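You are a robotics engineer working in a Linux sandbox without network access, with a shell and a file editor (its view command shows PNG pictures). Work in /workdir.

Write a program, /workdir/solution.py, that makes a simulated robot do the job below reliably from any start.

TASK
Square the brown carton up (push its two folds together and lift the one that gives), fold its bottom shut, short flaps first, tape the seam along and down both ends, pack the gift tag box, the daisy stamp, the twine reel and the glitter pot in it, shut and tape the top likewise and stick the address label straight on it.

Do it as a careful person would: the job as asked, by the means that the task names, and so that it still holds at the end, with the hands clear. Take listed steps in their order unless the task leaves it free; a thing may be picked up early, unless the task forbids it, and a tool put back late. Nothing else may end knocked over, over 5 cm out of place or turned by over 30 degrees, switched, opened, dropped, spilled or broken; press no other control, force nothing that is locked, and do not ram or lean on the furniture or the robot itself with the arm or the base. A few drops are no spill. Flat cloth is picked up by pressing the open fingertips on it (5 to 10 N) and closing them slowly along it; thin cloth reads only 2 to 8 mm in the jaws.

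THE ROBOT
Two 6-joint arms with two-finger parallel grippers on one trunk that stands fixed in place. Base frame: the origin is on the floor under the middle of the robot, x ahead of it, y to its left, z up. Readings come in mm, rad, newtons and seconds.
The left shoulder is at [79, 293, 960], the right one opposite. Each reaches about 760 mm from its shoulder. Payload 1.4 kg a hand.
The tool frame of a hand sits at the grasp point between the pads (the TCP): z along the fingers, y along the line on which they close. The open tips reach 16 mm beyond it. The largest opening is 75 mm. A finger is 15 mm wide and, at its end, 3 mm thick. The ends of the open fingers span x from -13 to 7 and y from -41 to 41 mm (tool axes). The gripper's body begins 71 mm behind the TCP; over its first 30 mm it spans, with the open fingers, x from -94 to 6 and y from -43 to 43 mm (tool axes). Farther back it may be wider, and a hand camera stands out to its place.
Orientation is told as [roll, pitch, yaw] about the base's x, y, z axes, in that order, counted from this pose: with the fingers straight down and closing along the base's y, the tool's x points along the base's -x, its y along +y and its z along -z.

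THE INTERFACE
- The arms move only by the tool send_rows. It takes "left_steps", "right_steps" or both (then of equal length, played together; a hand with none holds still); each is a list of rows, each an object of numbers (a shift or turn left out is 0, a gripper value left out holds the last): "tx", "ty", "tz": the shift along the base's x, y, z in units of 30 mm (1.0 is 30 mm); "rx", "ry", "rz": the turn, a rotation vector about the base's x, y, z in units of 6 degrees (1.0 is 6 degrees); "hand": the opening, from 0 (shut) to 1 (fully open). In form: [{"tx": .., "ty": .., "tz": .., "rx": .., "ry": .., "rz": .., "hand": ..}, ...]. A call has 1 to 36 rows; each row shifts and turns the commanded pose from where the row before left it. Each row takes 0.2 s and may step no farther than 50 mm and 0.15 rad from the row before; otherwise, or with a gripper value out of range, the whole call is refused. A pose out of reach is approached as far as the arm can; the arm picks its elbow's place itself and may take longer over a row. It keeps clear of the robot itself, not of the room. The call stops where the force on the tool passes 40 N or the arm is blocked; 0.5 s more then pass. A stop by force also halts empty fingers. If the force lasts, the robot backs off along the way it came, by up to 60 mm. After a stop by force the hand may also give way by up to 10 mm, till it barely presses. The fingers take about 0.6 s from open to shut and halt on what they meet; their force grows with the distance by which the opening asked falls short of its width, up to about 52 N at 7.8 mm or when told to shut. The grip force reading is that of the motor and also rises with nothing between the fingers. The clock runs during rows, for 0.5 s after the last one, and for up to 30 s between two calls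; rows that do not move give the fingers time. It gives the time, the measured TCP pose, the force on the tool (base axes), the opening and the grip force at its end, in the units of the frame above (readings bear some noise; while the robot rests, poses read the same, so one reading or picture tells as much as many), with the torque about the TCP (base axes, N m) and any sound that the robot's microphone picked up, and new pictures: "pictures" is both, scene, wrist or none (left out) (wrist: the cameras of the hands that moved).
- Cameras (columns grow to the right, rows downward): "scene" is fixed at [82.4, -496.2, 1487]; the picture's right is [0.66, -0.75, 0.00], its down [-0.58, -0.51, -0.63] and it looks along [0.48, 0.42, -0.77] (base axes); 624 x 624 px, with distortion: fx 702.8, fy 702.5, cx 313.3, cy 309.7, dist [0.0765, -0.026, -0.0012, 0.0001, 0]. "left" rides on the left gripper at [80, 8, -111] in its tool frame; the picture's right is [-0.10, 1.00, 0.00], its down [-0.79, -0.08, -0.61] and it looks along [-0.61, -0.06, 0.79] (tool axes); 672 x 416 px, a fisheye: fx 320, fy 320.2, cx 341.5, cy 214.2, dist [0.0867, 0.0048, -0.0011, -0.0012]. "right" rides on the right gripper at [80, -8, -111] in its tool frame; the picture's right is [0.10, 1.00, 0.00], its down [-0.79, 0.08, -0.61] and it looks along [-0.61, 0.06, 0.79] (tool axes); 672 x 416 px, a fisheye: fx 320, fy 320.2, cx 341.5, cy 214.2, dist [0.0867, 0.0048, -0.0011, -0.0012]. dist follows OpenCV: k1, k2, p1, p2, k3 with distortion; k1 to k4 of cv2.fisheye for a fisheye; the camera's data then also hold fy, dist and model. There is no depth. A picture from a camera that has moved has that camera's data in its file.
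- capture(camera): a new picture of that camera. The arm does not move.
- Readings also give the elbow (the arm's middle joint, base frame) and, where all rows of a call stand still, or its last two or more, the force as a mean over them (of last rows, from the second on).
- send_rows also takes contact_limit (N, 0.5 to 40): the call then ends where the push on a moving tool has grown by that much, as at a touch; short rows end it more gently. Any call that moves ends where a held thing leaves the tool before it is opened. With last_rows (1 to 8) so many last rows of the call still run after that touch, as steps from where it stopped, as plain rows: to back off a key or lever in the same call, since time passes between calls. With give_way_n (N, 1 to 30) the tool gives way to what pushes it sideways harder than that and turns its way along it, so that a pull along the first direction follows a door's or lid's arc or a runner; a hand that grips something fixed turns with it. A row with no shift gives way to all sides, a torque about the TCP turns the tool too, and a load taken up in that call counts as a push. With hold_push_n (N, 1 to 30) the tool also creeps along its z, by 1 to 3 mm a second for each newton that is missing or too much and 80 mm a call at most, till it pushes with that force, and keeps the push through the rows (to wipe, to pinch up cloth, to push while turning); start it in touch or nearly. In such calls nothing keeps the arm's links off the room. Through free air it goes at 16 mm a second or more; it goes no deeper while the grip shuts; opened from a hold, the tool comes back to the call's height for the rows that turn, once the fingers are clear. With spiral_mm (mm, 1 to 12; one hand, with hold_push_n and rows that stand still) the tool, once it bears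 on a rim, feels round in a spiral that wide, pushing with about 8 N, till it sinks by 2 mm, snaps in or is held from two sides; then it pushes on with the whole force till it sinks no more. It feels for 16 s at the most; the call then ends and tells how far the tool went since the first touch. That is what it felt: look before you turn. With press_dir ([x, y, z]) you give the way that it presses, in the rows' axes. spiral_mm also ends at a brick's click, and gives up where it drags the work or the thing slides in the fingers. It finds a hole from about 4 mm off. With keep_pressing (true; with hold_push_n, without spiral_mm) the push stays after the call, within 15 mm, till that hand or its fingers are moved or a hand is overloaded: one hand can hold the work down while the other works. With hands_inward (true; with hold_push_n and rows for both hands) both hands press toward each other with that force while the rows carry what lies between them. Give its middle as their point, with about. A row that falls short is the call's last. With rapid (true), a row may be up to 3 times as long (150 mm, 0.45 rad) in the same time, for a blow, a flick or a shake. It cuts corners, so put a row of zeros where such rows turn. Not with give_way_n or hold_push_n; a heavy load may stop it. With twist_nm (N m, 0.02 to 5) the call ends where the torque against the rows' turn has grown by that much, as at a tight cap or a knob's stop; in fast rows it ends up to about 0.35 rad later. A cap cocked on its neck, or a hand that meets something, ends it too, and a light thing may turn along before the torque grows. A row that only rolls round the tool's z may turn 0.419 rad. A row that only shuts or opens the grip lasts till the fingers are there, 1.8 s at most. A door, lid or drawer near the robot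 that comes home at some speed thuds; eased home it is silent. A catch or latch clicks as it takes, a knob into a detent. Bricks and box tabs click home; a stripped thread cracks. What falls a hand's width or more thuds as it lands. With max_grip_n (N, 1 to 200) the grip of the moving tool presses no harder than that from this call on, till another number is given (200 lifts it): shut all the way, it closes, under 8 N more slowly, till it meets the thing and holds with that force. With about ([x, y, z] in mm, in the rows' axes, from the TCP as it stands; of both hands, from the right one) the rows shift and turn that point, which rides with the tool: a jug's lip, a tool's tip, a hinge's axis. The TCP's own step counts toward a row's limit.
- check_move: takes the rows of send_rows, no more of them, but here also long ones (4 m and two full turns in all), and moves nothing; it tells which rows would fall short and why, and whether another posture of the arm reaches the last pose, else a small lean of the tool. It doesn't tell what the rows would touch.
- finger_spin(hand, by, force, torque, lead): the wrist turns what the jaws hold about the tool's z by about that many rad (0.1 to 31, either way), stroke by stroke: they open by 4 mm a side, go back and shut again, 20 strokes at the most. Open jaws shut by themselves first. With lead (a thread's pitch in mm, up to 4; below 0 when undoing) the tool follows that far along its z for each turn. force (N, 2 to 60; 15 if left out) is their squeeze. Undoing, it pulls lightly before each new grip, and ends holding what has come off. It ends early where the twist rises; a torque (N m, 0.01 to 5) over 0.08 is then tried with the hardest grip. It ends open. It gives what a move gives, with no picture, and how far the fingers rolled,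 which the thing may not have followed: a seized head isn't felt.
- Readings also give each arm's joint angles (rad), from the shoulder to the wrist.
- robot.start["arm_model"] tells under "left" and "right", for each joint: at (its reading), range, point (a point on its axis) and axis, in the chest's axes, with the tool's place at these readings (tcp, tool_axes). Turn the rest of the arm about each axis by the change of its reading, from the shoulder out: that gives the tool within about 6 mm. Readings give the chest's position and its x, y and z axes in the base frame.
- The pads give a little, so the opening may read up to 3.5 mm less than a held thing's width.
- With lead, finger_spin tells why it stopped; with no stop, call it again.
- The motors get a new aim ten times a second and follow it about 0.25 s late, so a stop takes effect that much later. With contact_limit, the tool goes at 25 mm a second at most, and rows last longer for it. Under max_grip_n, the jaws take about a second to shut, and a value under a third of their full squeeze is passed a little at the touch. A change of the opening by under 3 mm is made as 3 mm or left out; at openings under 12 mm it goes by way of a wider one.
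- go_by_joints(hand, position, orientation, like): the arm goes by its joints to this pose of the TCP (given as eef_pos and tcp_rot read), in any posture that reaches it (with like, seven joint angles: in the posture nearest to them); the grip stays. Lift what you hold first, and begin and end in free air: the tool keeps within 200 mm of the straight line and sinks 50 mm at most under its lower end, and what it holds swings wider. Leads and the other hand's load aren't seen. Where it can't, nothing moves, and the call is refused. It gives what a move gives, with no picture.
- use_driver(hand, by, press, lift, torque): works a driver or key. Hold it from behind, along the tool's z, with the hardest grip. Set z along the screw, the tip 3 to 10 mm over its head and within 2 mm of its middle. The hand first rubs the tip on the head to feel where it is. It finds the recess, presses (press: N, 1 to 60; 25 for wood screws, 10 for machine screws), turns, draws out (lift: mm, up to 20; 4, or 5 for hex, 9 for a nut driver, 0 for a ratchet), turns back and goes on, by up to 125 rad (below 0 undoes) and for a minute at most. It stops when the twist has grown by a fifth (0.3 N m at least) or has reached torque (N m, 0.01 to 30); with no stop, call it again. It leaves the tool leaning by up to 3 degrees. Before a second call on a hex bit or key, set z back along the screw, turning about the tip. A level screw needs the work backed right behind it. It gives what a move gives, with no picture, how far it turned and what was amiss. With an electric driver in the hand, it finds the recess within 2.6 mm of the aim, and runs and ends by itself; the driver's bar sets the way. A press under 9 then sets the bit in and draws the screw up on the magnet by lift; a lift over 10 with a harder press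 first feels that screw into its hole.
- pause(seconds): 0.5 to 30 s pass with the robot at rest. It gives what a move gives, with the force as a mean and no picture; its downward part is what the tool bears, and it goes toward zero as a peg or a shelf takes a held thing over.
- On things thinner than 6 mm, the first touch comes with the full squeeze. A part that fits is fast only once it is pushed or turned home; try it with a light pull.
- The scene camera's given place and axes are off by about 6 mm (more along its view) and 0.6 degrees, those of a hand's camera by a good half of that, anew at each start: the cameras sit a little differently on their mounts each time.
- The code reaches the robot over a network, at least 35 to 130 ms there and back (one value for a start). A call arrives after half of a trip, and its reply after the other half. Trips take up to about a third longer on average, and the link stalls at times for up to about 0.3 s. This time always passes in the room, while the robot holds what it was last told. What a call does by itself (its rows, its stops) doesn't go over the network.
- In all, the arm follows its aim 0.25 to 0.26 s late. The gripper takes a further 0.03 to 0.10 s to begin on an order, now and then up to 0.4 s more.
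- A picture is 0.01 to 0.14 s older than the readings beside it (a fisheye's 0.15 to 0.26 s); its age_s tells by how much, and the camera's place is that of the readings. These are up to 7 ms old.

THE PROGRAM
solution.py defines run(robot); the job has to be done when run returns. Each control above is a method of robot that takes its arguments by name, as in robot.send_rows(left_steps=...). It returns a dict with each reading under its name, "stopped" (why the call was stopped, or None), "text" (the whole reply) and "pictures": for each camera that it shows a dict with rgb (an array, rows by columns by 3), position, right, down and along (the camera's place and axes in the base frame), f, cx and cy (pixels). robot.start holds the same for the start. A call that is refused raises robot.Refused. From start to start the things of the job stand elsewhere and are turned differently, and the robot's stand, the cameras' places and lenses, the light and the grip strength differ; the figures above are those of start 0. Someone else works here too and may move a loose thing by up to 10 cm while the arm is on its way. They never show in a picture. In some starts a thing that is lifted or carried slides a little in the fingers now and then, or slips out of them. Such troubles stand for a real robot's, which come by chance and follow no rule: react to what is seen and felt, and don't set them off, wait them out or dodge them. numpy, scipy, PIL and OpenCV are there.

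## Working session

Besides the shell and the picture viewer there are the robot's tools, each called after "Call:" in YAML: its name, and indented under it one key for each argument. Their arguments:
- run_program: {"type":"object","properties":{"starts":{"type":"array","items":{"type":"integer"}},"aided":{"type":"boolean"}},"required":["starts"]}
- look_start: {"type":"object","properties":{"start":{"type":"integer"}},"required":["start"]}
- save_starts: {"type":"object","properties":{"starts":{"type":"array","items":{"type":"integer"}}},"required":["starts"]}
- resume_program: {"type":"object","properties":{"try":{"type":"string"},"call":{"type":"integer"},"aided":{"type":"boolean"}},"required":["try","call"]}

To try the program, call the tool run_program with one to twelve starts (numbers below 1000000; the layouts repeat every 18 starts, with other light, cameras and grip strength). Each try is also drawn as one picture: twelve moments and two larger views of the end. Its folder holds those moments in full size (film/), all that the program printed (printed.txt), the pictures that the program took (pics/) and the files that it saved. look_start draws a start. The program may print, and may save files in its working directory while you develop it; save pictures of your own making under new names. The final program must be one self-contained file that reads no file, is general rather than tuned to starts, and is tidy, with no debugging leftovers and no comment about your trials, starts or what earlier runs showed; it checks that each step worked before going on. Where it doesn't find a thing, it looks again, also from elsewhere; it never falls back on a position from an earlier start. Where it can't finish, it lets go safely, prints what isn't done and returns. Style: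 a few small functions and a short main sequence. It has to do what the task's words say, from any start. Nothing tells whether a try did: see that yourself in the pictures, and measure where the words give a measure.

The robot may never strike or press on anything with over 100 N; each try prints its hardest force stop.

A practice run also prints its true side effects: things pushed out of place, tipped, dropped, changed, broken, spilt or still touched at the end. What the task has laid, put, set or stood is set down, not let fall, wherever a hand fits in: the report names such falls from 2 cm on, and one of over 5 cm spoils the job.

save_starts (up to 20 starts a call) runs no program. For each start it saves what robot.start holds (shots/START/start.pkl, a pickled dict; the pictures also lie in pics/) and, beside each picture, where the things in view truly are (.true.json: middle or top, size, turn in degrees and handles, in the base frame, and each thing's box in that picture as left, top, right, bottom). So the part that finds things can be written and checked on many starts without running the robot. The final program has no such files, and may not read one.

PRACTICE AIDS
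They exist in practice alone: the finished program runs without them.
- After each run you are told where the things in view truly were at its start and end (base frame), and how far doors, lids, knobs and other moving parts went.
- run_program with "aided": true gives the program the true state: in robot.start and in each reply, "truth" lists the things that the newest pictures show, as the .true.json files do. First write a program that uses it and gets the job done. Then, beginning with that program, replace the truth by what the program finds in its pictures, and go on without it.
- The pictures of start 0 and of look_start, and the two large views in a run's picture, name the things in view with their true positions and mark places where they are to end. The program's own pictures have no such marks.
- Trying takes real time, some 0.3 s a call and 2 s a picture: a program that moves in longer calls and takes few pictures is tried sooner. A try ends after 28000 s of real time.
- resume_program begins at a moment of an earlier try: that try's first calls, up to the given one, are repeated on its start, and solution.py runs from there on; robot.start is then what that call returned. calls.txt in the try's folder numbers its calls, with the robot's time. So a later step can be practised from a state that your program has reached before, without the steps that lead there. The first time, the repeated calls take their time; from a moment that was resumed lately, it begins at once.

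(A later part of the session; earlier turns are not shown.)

```bash
cd /workdir; cat src/y_job.py src/z_run.py
```

```text
# ---------------------------------------------------------------- the job

def spots(rig, ideal, heading_at, height, outline=box(-78, 78, -108, 108), footing=vec([-70, 0], [0, -102], [0, 102]), count=14, rightmost=-150):
    """Free places for the carton with its footing on the table, unlike each other, those nearest to an ideal place and heading first."""
    places = apply(rig.mat, [(x, y, 0) for x in range(-190, 101, 10) for y in range(rightmost, 201, 10)])
    turns = vec(0, -12, 12, -24, 24)
    poses = pose(places[:, None], turn(Z, vec(*map(heading_at, places))[:, None] + turns)).reshape(-1, 4, 4)
    rim = np.concatenate([np.linspace(a, b, 6, endpoint=False) for a, b in zip(outline, np.roll(outline, 1, 0))])
    rim, feet = (points @ np.swapaxes(poses[:, :3, :2], 1, 2) + poses[:, None, :3, 3] + 15 * Z for points in (rim, footing))
    free = (apply(inv(rig.mat), feet)[..., 0].min(1) > TABLE_EDGE + 15) & (distances(rim, rig.fixtures(but=["table"])).min(1) > 25)
    costs = (np.linalg.norm(places[:, :2] - ideal, axis=1)[:, None] / 40 + np.abs(turns) / 12).ravel()
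    chosen = []
    for T in poses[free][np.argsort(costs[free])]:
        if len(chosen) < count and not any(within(T, other, 35, 10) for other in chosen):
            chosen.append(T)
    return [pose(height * Z) @ T for T in chosen]


def near_arm(rig):
    return min(rig.arms, key=lambda arm: np.linalg.norm(arm.base - apply(rig.mat, -150 * X)))


def squaring_spots(rig):
    return spots(rig, (400, -80), lambda place: np.mean([arm.bearing(place) for arm in rig.arms]) + 20, HALF[2] + FLAP)


def standing_spots(rig):
    return [T @ pose(R=turn(Z, -rig.carton.shear / 3)) for T in squaring_spots(rig)]


def survey(rig):
    """Finds the things of the job, with the arms out of the way."""
    mat = rig.mat
    rig.places = {"table": mat, "room": mat, "trunk": np.eye(4), "leaflet": mat @ pose(160 * X, turn(Y, 42)),
                  "gun": mat @ pose((0, -320, 29)), "feeder": mat @ pose((70, 310, 75)), "tray": mat @ pose((-105, 320, 0))}
    rig.rest(*rig.arms)
    rig.places["leaflet"] = find_leaflet(rig.look(), mat)
    for name in ("gun", "feeder", "tray", *GOODS):
        rig.places.setdefault(name, rig.places["tray"] @ pose(4 * Z, turn(Z, 90)))
        seek(rig, name)
    rig.places["label"] = rig.places["feeder"]
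    rig.carton = lying(mat @ pose((-55, 60, 0)), FLAT)


def seek(rig, name):
    """Finds a thing with the scene camera, or else with a hand's camera from above."""
    if not find(rig, name):
        poses = pose(rig.places[name][:3, 3], DOWNWARD) @ pose((30, 0, -160))
        arm, plan = rig.either({arm: best(arm, poses[:, None], rig.around(arm), 1, 20 * DOWNWARD[:, 2, 2]) for arm in rig.arms})
        rig.travel(arm, plan[0])
        rig.expect(find(rig, name, arm), f"the {name} was not found")
        rig.rest(arm)


def lay_out(rig):
    """Draws the flat carton to a place where the hands can open it, unless it lies in one."""
    def trial(rig, front):
        rig.carton = lying(front, FLAT)
        open_up(rig)
        stand_up(rig, standing_spots(rig)[0])

    others = [T @ pose(75 * Y) for T in spots(rig, (410, -210), lambda _: heading(rig.mat) / 3, 0, box(-127, 127, -180, 180), vec([-30, -35], [-60, 180]))]
    for _ in range(3):
        front = underside(rig.carton)
        goal = rehearsed(rig, [front] + others, trial, 0.1)
        if within(front, goal, 12, 4):
            break
        drag_flat(rig, goal)
        locate(rig)
        others = [goal]


def erect(rig):
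    locate(rig, shears=UNSQUARED)
    if not rig.carton.stands() and rig.carton.shear < -62:
        if rig.carton.shear < -80:
            lay_out(rig)
        open_up(rig)
        locate(rig, shears=UNSQUARED)
        rig.expect(rig.carton.shear > -62, "the carton did not open")


def stand(rig):
    erect(rig)
    if not rig.carton.stands():
        stand_up(rig, rehearsed(rig, standing_spots(rig), stand_up))
        locate(rig, shears=UNSQUARED[1:])
        rig.expect(rig.carton.stands(), "the carton fell back")


def fold_both_shorts(rig):
    """Folds the short flaps that are still up, the far hand's first."""
    for side in (near_arm(rig).sign, -near_arm(rig).sign):
        if rig.carton.folds["short", side, 1] < 20 and not rig.packed:
            bend(rig, "short", side)
            locate(rig, [("short", side)])
        if rig.carton.folds["short", side, 1] < 76:
            fold_short(rig, side)
            locate(rig, [("short", side)])
            rig.expect(rig.carton.folds["short", side, 1] >= 76, "a short flap sprang back")


def square_up(rig):
    locate(rig, shears=[rig.carton.shear + more for more in (0, -12, 12)])
    if abs(rig.carton.shear) > 5:
        square(rig, rehearsed(rig, squaring_spots(rig), square))
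        locate(rig, shears=range(-24, 17, 8))
        rig.expect(abs(rig.carton.shear) < 5, "the carton did not stay square")


def fold_shorts(rig):
    def trial(rig, spot):
        shift(rig, spot)
        fold_both_shorts(rig)

    locate(rig)
    arm = near_arm(rig)
    options = spots(rig, (400, -80 * arm.sign), lambda place: arm.bearing(place) - 20 * arm.sign, rig.carton.T[2, 3] - TABLE)
    shift(rig, rehearsed(rig, [rig.carton.T] * within(rig.carton.T, options[0], 80, 30) + options, trial, 0.5))
    fold_both_shorts(rig)


def ready_gun(rig):
    """Moves the lying gun till the hand can take it for work."""
    for _ in range(3):
        if plan_work_grip(rig, rig.places["gun"])[1] < 0:
            swing_gun(rig, *gun_berths(rig))


def fold_both_longs(rig):
    for side in (1, -1):
        if rig.carton.folds["long", side, 1] < 22:
            bend(rig, "long", side)
            locate(rig, [("long", side)])
    press_long(rig)


def run_tape(rig):
    lift_gun(rig)
    tape(rig)
    put_back(rig, rig.right)
    rig.rest(rig.right)


def fold_longs(rig):
    def trial(rig, spot):
        shift(rig, spot)
        ready_gun(rig)
        fold_both_longs(rig)
        run_tape(rig)
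        if rig.packed:
            lay_label(rig)

    locate(rig)
    if min(rig.carton.folds["long", side, 1] for side in (1, -1)) < 20:
        shift(rig, rehearsed(rig, spots(rig, (455, -120), lambda place: rig.right.bearing(place) + 27, rig.carton.T[2, 3] - TABLE, count=24, rightmost=-30), trial, 0.8))
    ready_gun(rig)
    fold_both_longs(rig)
    locate(rig, [("long", 1), ("long", -1)])
    rig.expect(min(rig.carton.folds["long", side, 1] for side in (1, -1)) > 40, "a long flap sprang back")


def taped(rig):
    """Whether the seam shows tape from end to end."""
    view = rig.look()
    seam = view.sample(np.float32(coloured(view, (15, 45), (0.62, 1))), apply(rig.carton.T, [[(x, y, TOP) for x in (-10, 10)] for y in range(-95, 96, 10)]))
    note("taped", seam.mean())
    return seam.mean() > 0.7


def tape_end(rig):
    ready_gun(rig)
    locate(rig)
    run_tape(rig)
    locate(rig)
    rig.expect(rig.robot is None or taped(rig), "the tape does not cover the seam")


def turn_over(rig):
    def trial(rig, spot):
        tip_over(rig, spot)
        stand_up(rig, on_bottom(spot))

    locate(rig)
    if rig.carton.folds["long", 1, 1] > 45:
        rig.turning_spot = rehearsed(rig, spots(rig, (470, -90), lambda place: rig.right.bearing(place) + 42, 78, box(-60, 135, -108, 108), vec([-55, 0], [0, -102], [0, 102])), trial, 0.5)
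        tip_over(rig, rig.turning_spot)
        locate(rig)
    if not rig.carton.stands():
        stand_up(rig, on_bottom(rig.turning_spot))
        locate(rig)
    rig.expect(rig.carton.stands() and rig.carton.folds["long", 1, 1] < 45, "the carton did not turn over")


def pack_goods(rig):
    def trial(rig, spot):
        shift(rig, spot)
        for name in [name for name in GOODS if name not in rig.packed]:
            pack(rig, near_arm(rig), name)

    arm = near_arm(rig)
    locate(rig)
    if not rig.packed:
        shift(rig, rehearsed(rig, spots(rig, (425, -215 * arm.sign), arm.bearing, TOP), trial, 0.8))
    for name in [name for name in GOODS if name not in rig.packed]:
        locate(rig)
        find(rig, name)
        pack(rig, arm, name)


def return_gun(rig):
    seek(rig, "gun")
    home, offsets = rig.homes["gun"], vec(*itertools.product((0, -15, -28, 15), (0, -15, 15), (0, -10, -18, 10)))
    for _ in range(3):
        if not within(rig.places["gun"], home, 40, 24):
            swing_gun(rig, home @ flat_pose(*offsets.T, 0), np.abs(offsets).sum(1) / 5)
    rig.expect(within(rig.places["gun"], home, 40, 24), "the tape gun is not back in its place")


def stick_label(rig):
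    locate(rig)
    seek(rig, "feeder")
    lay_label(rig)
    locate(rig)
    rig.places["label"] = rig.carton.T @ LABEL_PLACE
    rig.expect(find(rig, "label", reach=60), "the label is not on the carton")
    note("label at", apply(inv(rig.carton.T), rig.places["label"][:3, 3]), heading(inv(rig.carton.T) @ rig.places["label"]))
    smooth_down(rig, rig.places.pop("label"))
    snap(rig, "labelled")


STEPS = [("measure the cameras and arms", calibrate), ("find the things", survey), ("open the carton", erect), ("stand it up", stand),
         ("square it", square_up), ("fold the bottom's short flaps", fold_shorts),
         ("fold the bottom's long flaps", fold_longs), ("tape the bottom", tape_end), ("turn the carton over", turn_over),
         ("pack the goods", pack_goods), ("fold the top's short flaps", fold_shorts), ("fold the top's long flaps", fold_longs),
         ("tape the top", tape_end), ("stick the label on", stick_label), ("put the tape gun back", return_gun)]


def withdraw(rig):
    """Sets down what the hands hold, lets go and takes the arms out of the way."""
    for arm in rig.arms:
        try:
            arm.accept()
            if arm.load and arm.width > 10:
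                put_back(rig, arm)
            elif arm.load:
                rig.places[arm.load] = pose((arm.goal - arm.taken_at)[:3, 3] * (1, 1, 0)) @ arm.taken_at @ inv(arm.grip)
            arm.unload()
            rig.grip({arm: min(arm.width / 75 + 0.3, 1)}, max_grip_n=200)
            if rig.places:
                rig.move({arm: lifted(arm.goal)}, speed=15)
                rig.rest(arm)
        except Trouble as trouble:
            print(f"The {arm.side} arm could not withdraw: {trouble}.")


def persist(rig, step, tries=4):
    """Does a step, and begins it anew if something goes wrong. Tells whether it was done."""
    for _ in range(tries):
        try:
            step(rig)
            return True
        except Trouble as trouble:
            print(f"Trouble: {trouble}.")
            troubled(rig, trouble)
            withdraw(rig)
    return False


def run(robot):
    rig = Rig(robot)
    for k, (_, step) in enumerate(STEPS):
        if not persist(rig, step):
            print("Not done:", ", ".join(words for words, _ in STEPS[k:]) + ".")
            if rig.homes and step is not return_gun:
                persist(rig, return_gun, 1)
            return
    print("The carton is packed, taped and labelled.")
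```

```bash
cd /workdir/dev; cat bg.sh; cat d1.py; ./bg.sh /tmp/dryA 0 2 8 10 > /dev/null 2>&1 &
sleep 1; cd /workdir; cat src/a_geom.py src/b_arm.py src/b_room.py
```

```text
#!/bin/bash
# bg.sh out layouts... : dry runs one after another
out=$1; shift; : > $out
for s in "$@"; do FROM=${FROM:-2} OMP_NUM_THREADS=1 nice -n 15 python3 d1.py $s >> $out 2>&1; done
from dry import *
def job(rig,s):
    first,last=int(os.environ.get('FROM',2)),int(os.environ.get('TO',99))
    if first>2: vars(rig).update(pickle.load(open(f'/tmp/dry_{s}_{first}.pkl','rb')))
    for k,(words,fn) in enumerate(STEPS):
        if first<=k<=last:
            pickle.dump(vars(rig),open(f'/tmp/dry_{s}_{k}.pkl','wb'))
            LOG.append(f'|{k}{fn.__name__}');t=time.time()
            if VERB[0]: print('  ',words)
            fn(rig)
            LOG.append(fmt(inv(rig.mat)@rig.places['gun'] if 'gun' in fn.__name__ else rig.carton.T)*(k in(4,6,7,9,10,11,12))+('t%.0f'%(time.time()-t))*(time.time()-t>20))
    pickle.dump(vars(rig),open(f'/tmp/dry_{s}_{last+1}.pkl','wb'))
main(job)
import copy
import itertools
import re

import cv2
import numpy as np
from scipy import ndimage, stats
from scipy.optimize import least_squares
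from scipy.spatial import cKDTree
from scipy.spatial.transform import Rotation

TABLE = 740.0
X, Y, Z = np.eye(3)
DOWN = np.diag([-1.0, 1.0, -1.0])


class Trouble(Exception):
    """A step could not be done."""


# ---------------------------------------------------------------- geometry

def vec(*values):
    return np.array(values, float)


def unit(v):
    return v / np.linalg.norm(v, axis=-1, keepdims=True)


def turn(axis, degrees):
    """The rotation about an axis by one angle, or by each of many."""
    K, a = np.cross(np.eye(3), axis), np.radians(degrees)[..., None, None]
    return np.eye(3) + np.sin(a) * K + (1 - np.cos(a)) * (K @ K)


def rotvec(R):
    return Rotation.from_matrix(R).as_rotvec()


def pose(p=(0, 0, 0), R=np.eye(3)):
    T = np.zeros(np.broadcast_shapes(np.shape(p)[:-1], R.shape[:-2]) + (4, 4))
    T[..., :3, :3], T[..., :3, 3], T[..., 3, 3] = R, p, 1
    return T


def inv(T):
    return np.linalg.inv(T)


def apply(T, points):
    return np.asarray(points, float) @ T[:3, :3].T + T[:3, 3]


def nudge(six):
    """The small motion given by a shift (mm) and a rotation vector (rad)."""
    return pose(six[:3], Rotation.from_rotvec(six[3:6]).as_matrix())


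def flat_pose(x, y, degrees, z=TABLE):
    return pose(np.stack(np.broadcast_arrays(x, y, z), -1), turn(Z, degrees))


def heading(T):
    return np.degrees(np.arctan2(T[1, 0], T[0, 0]))


def wrap(degrees, period=360):
    return (degrees + period / 2) % period - period / 2


def between(A, B, share):
    R = Rotation.from_rotvec(share * rotvec(B[:3, :3] @ A[:3, :3].T)).as_matrix() @ A[:3, :3]
    return pose(A[:3, 3] + share * (B[:3, 3] - A[:3, 3]), R)


def slide(start, goal, shares):
    return np.array([between(start, goal, share) for share in shares])


def gap(A, B):
    """Distance (mm) and angle (degrees) from one pose to another."""
    return vec(np.linalg.norm(B[:3, 3] - A[:3, 3]), np.degrees(np.linalg.norm(rotvec(B[:3, :3] @ A[:3, :3].T))))


def within(A, B, mm, degrees):
    return all(gap(A, B) < (mm, degrees))


class View:
    """A picture with the lens and the place of its camera."""

    def __init__(self, picture, T=None, gains=1):
        self.rgb = picture["rgb"]
        self.tint(gains)
        self.focal = vec(picture["f"], picture["fy"])
        self.centre = vec(picture["cx"], picture["cy"])
        self.dist = np.array(picture["dist"], float)
        self.fisheye = picture["model"] == "fisheye"
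        axes = np.column_stack([picture[k] for k in ("right", "down", "along")])
        self.told = pose(picture["position"], Rotation.from_matrix(axes).as_matrix())
        self.T = self.told if T is None else T
        self.clear = np.ones(self.rgb.shape[:2], np.float32)

    def tint(self, gains):
        self.rgb = np.clip(self.rgb * np.float32(gains), 0, 255).astype(np.uint8)

    def cover(self, centres, radii):
        """Marks the parts of the picture that these balls hide."""
        for pixel, size in zip(self.project(centres), radii * self.focal[0] / np.linalg.norm(centres - self.T[:3, 3], axis=1)):
            cv2.circle(self.clear, tuple(map(int, pixel)), int(size), 0, -1)

    def project(self, points, T=None):
        """Pixels of points; those behind the camera land far outside the picture."""
        p = apply(inv(self.T if T is None else T), points)
        x, y, z = p[..., 0], p[..., 1], p[..., 2]
        k = self.dist
        if self.fisheye:
            r = np.hypot(x, y) + 1e-9
            a = np.arctan2(r, z)
            s = a * (1 + k[0] * a**2 + k[1] * a**4 + k[2] * a**6 + k[3] * a**8) / r
            u, v, seen = x * s, y * s, a < 1.35
        else:
            x, y = x / np.maximum(z, 1), y / np.maximum(z, 1)
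            r2 = x * x + y * y
            s = 1 + k[0] * r2 + k[1] * r2**2 + k[4] * r2**3
            u = x * s + 2 * k[2] * x * y + k[3] * (r2 + 2 * x * x)
            v = y * s + k[2] * (r2 + 2 * y * y) + 2 * k[3] * x * y
            seen = r2 < 1.2
        return np.where(seen[..., None], np.stack([u, v], -1) * self.focal + self.centre, -9999.0)

    def rays(self, pixels):
        K = vec(self.focal[0], 0, self.centre[0], 0, self.focal[1], self.centre[1], 0, 0, 1).reshape(3, 3)
        undistort = cv2.fisheye.undistortPoints if self.fisheye else cv2.undistortPoints
        xy = undistort(np.asarray(pixels, float).reshape(-1, 1, 2), K, self.dist).reshape(-1, 2)
        return unit(np.column_stack([xy, np.ones(len(xy))])) @ self.T[:3, :3].T

    def at_height(self, pixels, z):
        d = self.rays(pixels)
        return self.T[:3, 3] + d * ((z - self.T[2, 3]) / d[:, 2:])

    def sample(self, image, points, T=None):
        px = self.project(points, T).astype(np.float32)
        px = px.reshape(px.shape[0], -1, 2)
        out = cv2.remap(image, px[..., 0], px[..., 1], cv2.INTER_LINEAR)
        return out.reshape(np.shape(points)[:-1] + image.shape[2:])

    def rectify(self, image, plane, xs, ys):
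        """The image as it falls on the x-y plane of a frame: rows follow ys, columns xs."""
        gx, gy = np.meshgrid(xs, ys)
        return self.sample(image, apply(plane, np.stack([gx, gy, 0 * gx], -1)))


# ---------------------------------------------------------------- arms

LINKS = vec([0, 0, 0], [20, 0, 0], [0, 0, 264], [245, 0, 60], [74, 0, 0], [0, 0, 0])
AXES = vec(Z, Y, Y, Y, Z, X)
FLANGE = pose((166.3, 0, -44), vec([0, 0, 1], [0, 1, 0], [-1, 0, 0]))
LOW = vec(-2.5, -1.536, -1.536, -1.536, -1.536, -2.06)
HIGH = vec(2.5, 2.06, 1.483, 1.536, 1.536, 2.06)
MASSES = vec(0, 1.3, 0.9, 0.46, 0.35, 0.8)
CENTRES = vec([0, 0, 0], [0, 0, 132], [125, 0, 55], [60, 0, 0], [10, 0, 0], [80, 0, 0])
SAG = np.radians([0.07, 0.07, 0.06, 0.3, 0.45, 0.45])
STIFFNESS = vec(80, 80, 80, 10, 10, 10)
FRICTION = np.radians([0.22, 0.55, 0.4, 0.4, 0.35, 0.35])
TIP = vec(-3, 0, 16)
# Spread of an arm's unknowns: joint offsets, camera mount, stand, sag.
SPREAD = np.r_[np.radians([0.4, 0.4, 0.4, 2.5, 2.5, 2.5]), [2.5] * 3, [0.005] * 3, 15, 15, 3, 0.001, 0.001, 0.006, SAG * 0.3]


class Arm:
    """One arm: its kinematics, the errors of its readings and the pose that it was last told."""

    def __init__(self, side):
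        self.side = side
        self.sign = 1 if side == "right" else -1
        self.base = vec(60, -300 * self.sign, 960)
        self.aim = None
        self.opening = 1.0
        self.errors, self.gains = np.zeros(len(SPREAD)), 1
        self.goal, self.push, self.slack = None, np.zeros(3), np.zeros(6)
        self.unload()

    def unload(self):
        """Forgets what the hand holds: its name, the grip on it, where it was taken, the balls that cover it and its weight."""
        self.load = self.grip = self.taken_at = None
        self.held, self.weight, self.weight_at, self.point = np.zeros((0, 4)), 0.0, TIP, TIP

    def read(self, reply):
        def get(name):
            return np.array(reply[f"{self.side}_{name}"], float)

        self.reading = pose(get("eef_pos"), Rotation.from_euler("xyz", get("tcp_rot")).as_matrix() @ DOWN)
        self.force, self.width = get("wrist_force"), float(get("gripper_width"))
        q = get("joint angles")
        self.q = vec(self.sign * q[0], q[1], q[3] - np.pi / 2, q[4], self.sign * (np.pi / 2 - q[5]), self.sign * q[6])
        if self.aim is None:
            self.aim = self.goal = self.reading
            self.wanted = self.q

    def frames(self, q):
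        """The poses of the six links and of the tool."""
        out = [pose(self.base)]
        for k in range(6):
            out.append(out[-1] @ pose(LINKS[k], turn(AXES[k], np.degrees(q[..., k]))))
        return out[1:] + [out[-1] @ FLANGE]

    def joints(self, T):
        """Joint angles for tool poses, and their least distance from a limit (negative: out of reach)."""
        W = T @ inv(FLANGE)
        x, y, z = np.moveaxis(W[..., :3, 3] - self.base, -1, 0)
        yaw = np.arctan2(y, x)
        R = turn(Z, -np.degrees(yaw)) @ W[..., :3, :3]
        swing = np.arcsin(np.clip(R[..., 1, 0], -1, 1))
        pitch = (np.arctan2(-R[..., 2, 0], R[..., 0, 0]) + np.pi / 2) % (2 * np.pi) - np.pi / 2
        roll = np.arctan2(-R[..., 1, 2], R[..., 1, 1])
        r, h = np.hypot(x, y) - 20 - 74 * np.cos(pitch), z + 74 * np.sin(pitch)
        upper, fore, span = 264.0, np.hypot(245, 60), np.hypot(r, h)
        bend = np.arccos(np.clip((span**2 - upper**2 - fore**2) / (2 * upper * fore), -1, 1))
        shoulder = np.arctan2(r, h) - np.arctan2(fore * np.sin(bend), upper + fore * np.cos(bend))
        elbow = bend - np.arctan2(245, 60)
        q = np.stack([yaw, shoulder, elbow, pitch - shoulder - elbow, swing, roll], -1)
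        low, high = LOW + np.maximum(self.errors[:6], 0), HIGH + np.minimum(self.errors[:6], 0)
        return q, np.minimum(np.minimum(q - low, high - q).min(-1), (upper + fore - 2 - span) / 100)

    def weight_torques(self, q):
        frames = np.array(self.frames(q)[:6])
        centres = np.einsum("nij,nj->ni", frames[:, :3, :3], CENTRES) + frames[:, :3, 3]
        outer = np.triu(np.ones((6, 6))) * MASSES
        moments = outer @ centres - outer.sum(1)[:, None] * frames[:, :3, 3]
        return np.einsum("ni,nij,nj->n", np.cross(moments, -0.00981 * Z), frames[:, :3, :3], AXES)

    def true(self, told=None, errors=None):
        """Where the tool really is when it reads the pose told."""
        e = self.errors if errors is None else errors
        q = self.joints(self.reading if told is None else told)[0]
        T = self.frames(q + e[:6] + (SAG + e[18:]) * self.weight_torques(q))[-1]
        return pose(self.base) @ nudge(e[12:18]) @ pose(-self.base) @ T

    def told(self, T):
        """The reading at which the tool really has the pose T."""
        told = T
        for _ in range(3):
            told = told @ inv(self.true(told)) @ T
        return told

    def torques(self, q):
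        """The joint torques (N m) that the push and the thing held ask for."""
        return (self.levers(q, self.point) @ self.push + self.levers(q, self.weight_at) @ Z * self.weight) / 1000

    def command(self, T, push):
        """The pose to tell, so that the soft joints bring the tool to T and it pushes there with this force."""
        q = self.joints(self.told(T))[0]
        self.slack = np.clip(self.slack + 4 * (q - self.wanted), -FRICTION, FRICTION)
        self.goal, self.push, self.wanted = T, push, q
        if push.any():
            self.push = push * min(self.strength(q, unit(push)) / np.linalg.norm(push), 1)
        return self.frames(q + self.slack + self.torques(q) * (1 / STIFFNESS + SAG))[-1]

    def levers(self, q, point):
        """How a point of the tool moves (mm) as each joint turns."""
        frames = np.stack(self.frames(q), -3)
        axes = np.einsum("...nij,nj->...ni", frames[..., :6, :3, :3], AXES)
        return np.cross(axes, (frames[..., 6:, :3, :3] @ point + frames[..., 6:, :3, 3]) - frames[..., :6, :3, 3])

    def strength(self, q, way):
        """The hardest push (N) for which the hand does not trail its command so far that the arm counts as blocked."""
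        turns = self.levers(q, self.point) @ way * (1 / STIFFNESS + SAG) / 1000
        give = np.linalg.norm(np.einsum("...n,...ni->...i", turns, self.levers(q, np.zeros(3))), axis=-1)
        return 72 / np.maximum(give - 2.5, 2.5)

    def accept(self):
        """Takes the place at which the hand has come to rest in free air as the one that was asked for."""
        self.goal, self.push = self.now(), np.zeros(3)
        self.wanted = self.joints(self.told(self.goal))[0]
        self.aim = self.command(self.goal, self.push)

    def now(self):
        """Where the tool really is, with the give of the links under its load."""
        return self.true(self.frames(self.q - SAG * self.torques(self.q))[-1])

    def lag(self, but=np.zeros(3)):
        """How far the working point is short of its goal, and the further push that would take it there, but for their parts along a direction."""
        levers, rest = self.levers(self.q, self.point), np.eye(3) - np.outer(but, but)
        short = rest @ (apply(self.goal, self.point) - apply(self.now(), self.point))
        return short, rest @ np.linalg.solve(levers.T * (1 / STIFFNESS + SAG) @ levers / 1000 + np.eye(3), short)

    def camera(self, view, reading, errors=None):
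        e = self.errors if errors is None else errors
        return self.true(reading, e) @ inv(reading) @ view.told @ nudge(e[6:12])

    def margin(self, T):
        return self.joints(T)[1]

    def bearing(self, p):
        return np.degrees(np.arctan2(p[1] - self.base[1], p[0] - self.base[0]))


def facing(along, camera_side):
    """The tool's axes with the fingers along one direction and the camera on the given side."""
    z = unit(vec(*along))
    x = unit(camera_side - z * (z @ camera_side))
    return np.column_stack([x, np.cross(z, x), z])


def tip_at(point, R):
    return pose(point - R @ TIP, R)


def touch(points, normals, R):
    """Poses in which the end of the shut fingers lies on surfaces, and how steeply the fingers' sides rise from them."""
    x, y, z = np.moveaxis(np.einsum("...ij,...i->...j", R, normals), -1, 0)
    corner = np.stack([10 * np.tanh(5 * x), 3 * np.tanh(5 * y), 0 * z], -1)
    return tip_at(points + np.einsum("...ij,...j->...i", R, corner), R), -z - 0.75 * np.maximum(x, 0) - 0.2 * np.abs(y)


# ---------------------------------------------------------------- keeping clear

# Balls (x, y, z, radius) that cover the arm: one open finger, the hand, the wrist and the two long links.
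FINGER = vec([-7, 2, 13, 3], [3, 2, 13, 3], [-13, 3, 3, 4], [2, 3, 3, 5], [-21, 5, -9, 6], [1, 5, -9, 6], [-10, 6, -16, 7],
             [-33, 7, -25, 8], [-1, 7, -25, 8], [-18, 8, -32, 9], [-48, 10, -42, 11], [-3, 10, -42, 11], [-26, 12, -52, 13],
             [-80, 13, -62, 14], [-56, 14, -62, 15], [-6, 14, -62, 15])
HAND = vec(*[[x, y, -78, 18] for x in (-79, -44, -9) for y in (-30, 0, 30)], [-84, 0, -102, 16], [-44, 0, -108, 31], [-44, 0, -138, 31],
           [0, 0, -124, 9], [20, 0, -124, 9], [40, 0, -124, 9], [60, 0, -124, 9], [87, 0, -123, 22])
WRIST = vec([0, 0, 0, 42], [45, 0, 10, 42], [55, 0, 65, 45])
FOREARM = vec([0, 0, 0, 50], [60, 0, 55, 40], [120, 0, 60, 38], [180, 0, 60, 38])
UPPER_ARM = vec([0, 0, 70, 45], [0, 0, 135, 45], [0, 0, 200, 45])

# Boxes (two corners each) that cover the things, each in its own frame. The table and the room have the mat's frame.
TABLE_EDGE = -245
SHAPES = {"table": [((TABLE_EDGE, -900, -200), (500, 640, 0))],
          "room": [((-1500, 630, -700), (700, 900, 1500)), ((70, 400, 0), (330, 630, 130)), ((130, -700, 0), (400, -430, 100))],
          "trunk": [((-300, -400, 0), (170, 400, 900)), ((-900, -900, 1380), (1200, 900, 1900))],
          "leaflet": [((0, -230, 0), (150, 230, 360))], "tray": [((-92, -92, 0), (92, 92, 14))],
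          "feeder": [((-34, -62, -75), (88, 62, 1))], "label": [((-57, -38, -2), (0, 38, 3))],
          "gun": [((-153, -27, -29), (-20, -5, 16)), ((-15, -33, -29), (89, 64, 29)), ((80, -60, -29), (154, 30, 27))],
          "gift tag box": [((-35, -22.5, 0), (35, 22.5, 28))], "daisy stamp": [((-25, -18, 0), (25, 18, 25))],
          "twine reel": [((-20, -20, 0), (20, 20, 34))], "glitter pot": [((-18, -18, 0), (18, 18, 34))]}


def balls(arm, q, opening=None):
    """Centres and radii of the balls that cover an arm and what it holds."""
    parts = {6: np.vstack([FINGER, FINGER * (1, -1, 1, 1), HAND, arm.held]), 3: WRIST, 2: FOREARM, 1: UPPER_ARM}
    frames = arm.frames(q)
    centres = [part[:, :3] @ np.swapaxes(frames[k][..., :3, :3], -1, -2) + frames[k][..., None, :3, 3] for k, part in parts.items()]
    apart = 37.5 * np.asarray(arm.opening if opening is None else opening)[..., None, None] * frames[6][..., None, :3, 1]
    centres[0][..., :32, :] += apart * np.repeat((1, -1), 16)[:, None]
    return np.concatenate(centres, -2), np.concatenate([part[:, 3] for part in parts.values()])


def block(T, low, high):
    """A box between two corners in a frame."""
    low, high = vec(*low), vec(*high)
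    return inv(T @ pose((low + high) / 2)).astype(np.float32), np.abs(high - low).astype(np.float32) / 2


def blocks_of(name, T):
    return [block(T, low, high) for low, high in SHAPES[name]]


def distances(points, blocks):
    """Signed distance of each point from the nearest block."""
    points, least = points.astype(np.float32), np.float32(1e3)
    for T, half in blocks:
        beyond = np.abs(points @ np.swapaxes(T[..., :3, :3], -1, -2) + T[..., None, :3, 3]) - half
        outside = np.maximum(beyond, 0)
        deepest = np.maximum(np.maximum(beyond[..., 0], beyond[..., 1]), beyond[..., 2])
        least = np.minimum(least, np.sqrt(np.einsum("...i,...i", outside, outside)) + np.minimum(deepest, 0))
    return least


def arm_blocks(arm, T=None, opening=None):
    """Blocks that cover an arm, for the other one to avoid."""
    frames = arm.frames(arm.joints(arm.goal if T is None else T)[0])
    wide = 37.5 * (arm.opening if opening is None else opening)
    return [block(frames[6], (-25, -wide - 8, -12), (8, wide + 8, 16)), block(frames[6], (-55, -wide - 20, -45), (8, wide + 20, -12)),
            block(frames[6], (-94, -wide - 30, -112), (8, wide + 30, -45)), block(frames[6], (-75, -30, -166), (-13, 30, -112)),
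            block(frames[6], (-13, -20, -142), (105, 20, -104)), block(frames[3], (-38, -38, -38), (98, 38, 105)),
            block(frames[2], (-40, -38, 0), (245, 38, 98)), block(frames[1], (-45, -45, 0), (45, 45, 300))]


def room_left(arm, q, blocks, opening=None, touching=False):
    """The least gap between an arm and the blocks. At work, the fingertips may touch and the rest needs ever more room."""
    centres, radii = balls(arm, q, opening)
    if touching:
        radii = radii + np.r_[np.tile(np.clip((4 - FINGER[:, 2]) * 0.1, -8, 6) - 12 * (FINGER[:, 2] > 0), 2), np.full(len(radii) - 32, 6)]
    return (distances(centres, blocks) - radii).min(-1)


def orientations(step=15):
    """Tool axes in all directions that point level or downward, each at all rolls."""
    leans = [turn(Z, spin) @ turn(Y, -lean) @ turn(Z, -spin) for lean in range(0, 106, step * 2 // 3)
             for spin in np.linspace(0, 360, int(360 / step * np.sin(np.radians(lean))) + 1, endpoint=False)]
    return (np.array(leans)[:, None] @ turn(Z, np.arange(0, 360, step)) @ DOWN).reshape(-1, 3, 3)


ORIENTATIONS = orientations()
DOWNWARD = ORIENTATIONS[ORIENTATIONS[:, 2, 2] < -0.3]
TURNS, NEIGHBOURS = cKDTree(DOWNWARD.reshape(-1, 9)).query(DOWNWARD.reshape(-1, 9), 19)
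TURNS = 15 * TURNS**2


def rate(arm, paths, blocks, opening=None, touching=True):
    """Marks for paths (path, step, pose) by their distance from the joints' limits and from things: below 0 is no good."""
    q, margin = arm.joints(paths)
    marks = (margin.min(1) - 0.04) * 60
    marks[np.abs(np.diff(q, axis=1)).max((1, 2), initial=0) > 1.5] = -99
    good = marks > (0 if (marks > 1).sum() > 20 else -2)
    marks[~good] -= 50
    if good.any():
        gaps = room_left(arm, q[good], blocks, opening, touching).min(1)
        worst = np.minimum(marks[good], gaps)
        marks[good] = np.where(worst < 0, worst, 1 / (1 / (np.abs(marks[good]) + 1e-3) + 1 / (np.abs(gaps) + 1e-3) + 0.05))
    return marks


def route(arm, goal, blocks, want=30):
    """Joint angles on a clear way from where the arm is to the goal: direct, or by one or two places in between."""
    start, end = arm.joints(arm.goal)[0], arm.joints(goal)[0]
    ends = room_left(arm, np.array([start, end]), blocks)
    spread = 0

    def clear(a, b, count=70):
        q = a[..., None, :] + np.linspace(0, 1, count)[:, None] * (b - a)[..., None, :]
        need = np.minimum(*[least - 2 + 90 * (1 - spread) * np.abs(q - at).max(-1) for least, at in zip(ends, (start, end))])
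        return (room_left(arm, q, blocks) > np.minimum(need, want * (1 - spread))).all(-1)

    if clear(start, end):
        return [end]
    rng = np.random.default_rng(0)
    for spread in (0.1, 0.2, 0.3, 0.45, 0.6, 0.75):
        hands = arm.frames(start + rng.choice((0, 0, 0.2, 0.5, 0.8, 1, 1), (240, 1)) * (end - start))[-1]
        lifts = rng.normal(0, 100 * spread, (240, 3)) + rng.random((240, 1)) * (120 + 300 * spread) * Z
        turns = Rotation.from_rotvec(rng.normal(0, spread, (240, 3))).as_matrix()
        vias, margin = arm.joints(pose(lifts) @ hands @ pose(-60 * rng.random((240, 1)) * Z, turns))
        vias = vias[margin > 0.08]
        vias = vias[room_left(arm, vias, blocks) > want * (1 - spread)]
        firsts, lasts = vias[clear(start, vias, 15)], vias[clear(vias, end, 15)]
        ways = [(a, b) for a in firsts for b in lasts]
        ways.sort(key=lambda way: np.linalg.norm(np.diff([start, *way, end], axis=0) * (2, 2, 2, 1, 1, 0.5), axis=1).sum())
        for a, b in ways[:80]:
            if clear(a, b, 15) and clear(a, b) and clear(start, a) and clear(b, end):
                return [a, b, end]
    raise Trouble(f"the {arm.side} arm found no clear way")


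# A plan is (merit, mark, path): the mark tells how much room the path leaves, the merit also counts what it costs.

def best(arm, paths, blocks, opening, cost=0):
    """The plan for the best of many paths for a hand at work."""
    marks = rate(arm, paths, blocks, opening)
    merits = np.where(marks > 0, 100 + marks - cost, marks - np.asarray(cost) / 10)
    k = np.argmax(merits)
    return merits[k], marks[k], paths[k]


def cheapest(costs, stiffness):
    """The total cost and the chain of neighbouring tool axes, one a step, that costs least."""
    totals, sources = costs[:, 0], []
    for cost in costs.T[1:]:
        ways = totals[NEIGHBOURS] + stiffness * TURNS
        sources.append(np.take_along_axis(NEIGHBOURS, ways.argmin(1)[:, None], 1)[:, 0])
        totals = ways.min(1) + cost
    chosen = [totals.argmin()]
    for source in reversed(sources):
        chosen.insert(0, source[chosen[0]])
    return totals.min(), chosen


def smoothest(arm, poses, blocks, opening, costs, stiffness=1):
    """The plan that takes at each step one of the poses (axes, step), keeping clear and turning little."""
    steps = np.arange(poses.shape[1])
    blocks = [[(T[k] if T.ndim > 2 else T, half) for T, half in blocks] for k in steps]
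    marks = np.column_stack([rate(arm, poses[:, k:k + 1], blocks[k], opening) for k in steps])
    costs = costs + np.where(marks > 0, 10 / (np.abs(marks) + 0.5), 30 - 20 * marks)
    for _ in range(25):
        total, chosen = cheapest(costs, stiffness)
        path, marked = poses[chosen, steps], marks[chosen, steps]
        turns = {k: rate(arm, slide(poses[chosen[k - 1], k], path[k], (0.3, 0.7))[None], blocks[k], opening)[0] for k in steps[1:] if chosen[k] != chosen[k - 1]}
        cuts = [k for k, mark in turns.items() if mark < 0.7 * marked[k - 1:k + 1].min()]
        if not cuts or marked.min() < -3:
            break
        for k in cuts:
            costs[chosen[k - 1:k + 1], (k - 1, k)] += 2
    return 100 - total - 10 * len(cuts), min([*marked, *turns.values()]), path


def near(wanted, degrees):
    """The tool axes within an angle of the wanted ones, and how far off each is."""
    offs = np.degrees(np.linalg.norm(rotvec(ORIENTATIONS @ wanted.T), axis=1))
    return np.concatenate([[wanted], ORIENTATIONS[offs < degrees]]), np.r_[0, offs[offs < degrees]]


def weakness(arm, T, push, way=-Z):
    """By how many newtons a hand in these poses falls short of pushing so hard."""
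    return np.maximum(push - arm.strength(arm.joints(T)[0], way), 0)


def above(arm, T, height, most=15):
    """Poses so much higher, leaning outward as far as the arm needs, up to so many degrees."""
    out = T[..., :3, 3] - arm.base
    leans = Rotation.from_rotvec((np.radians(np.linspace(0, most, 4))[:, None] * unit(np.cross(out, Z))[..., None, :]).reshape(-1, 3)).as_matrix()
    poses = pose(T[..., None, :3, 3] + height * Z, leans.reshape(T.shape[:-2] + (4, 3, 3)) @ T[..., None, :3, :3])
    least = np.minimum(arm.margin(poses), 0.11).argmax(-1)
    return np.take_along_axis(poses, least[..., None, None, None], -3)[..., 0, :, :]


def lifted(T):
    return pose(40 * Z) @ T @ pose(-20 * Z)
```

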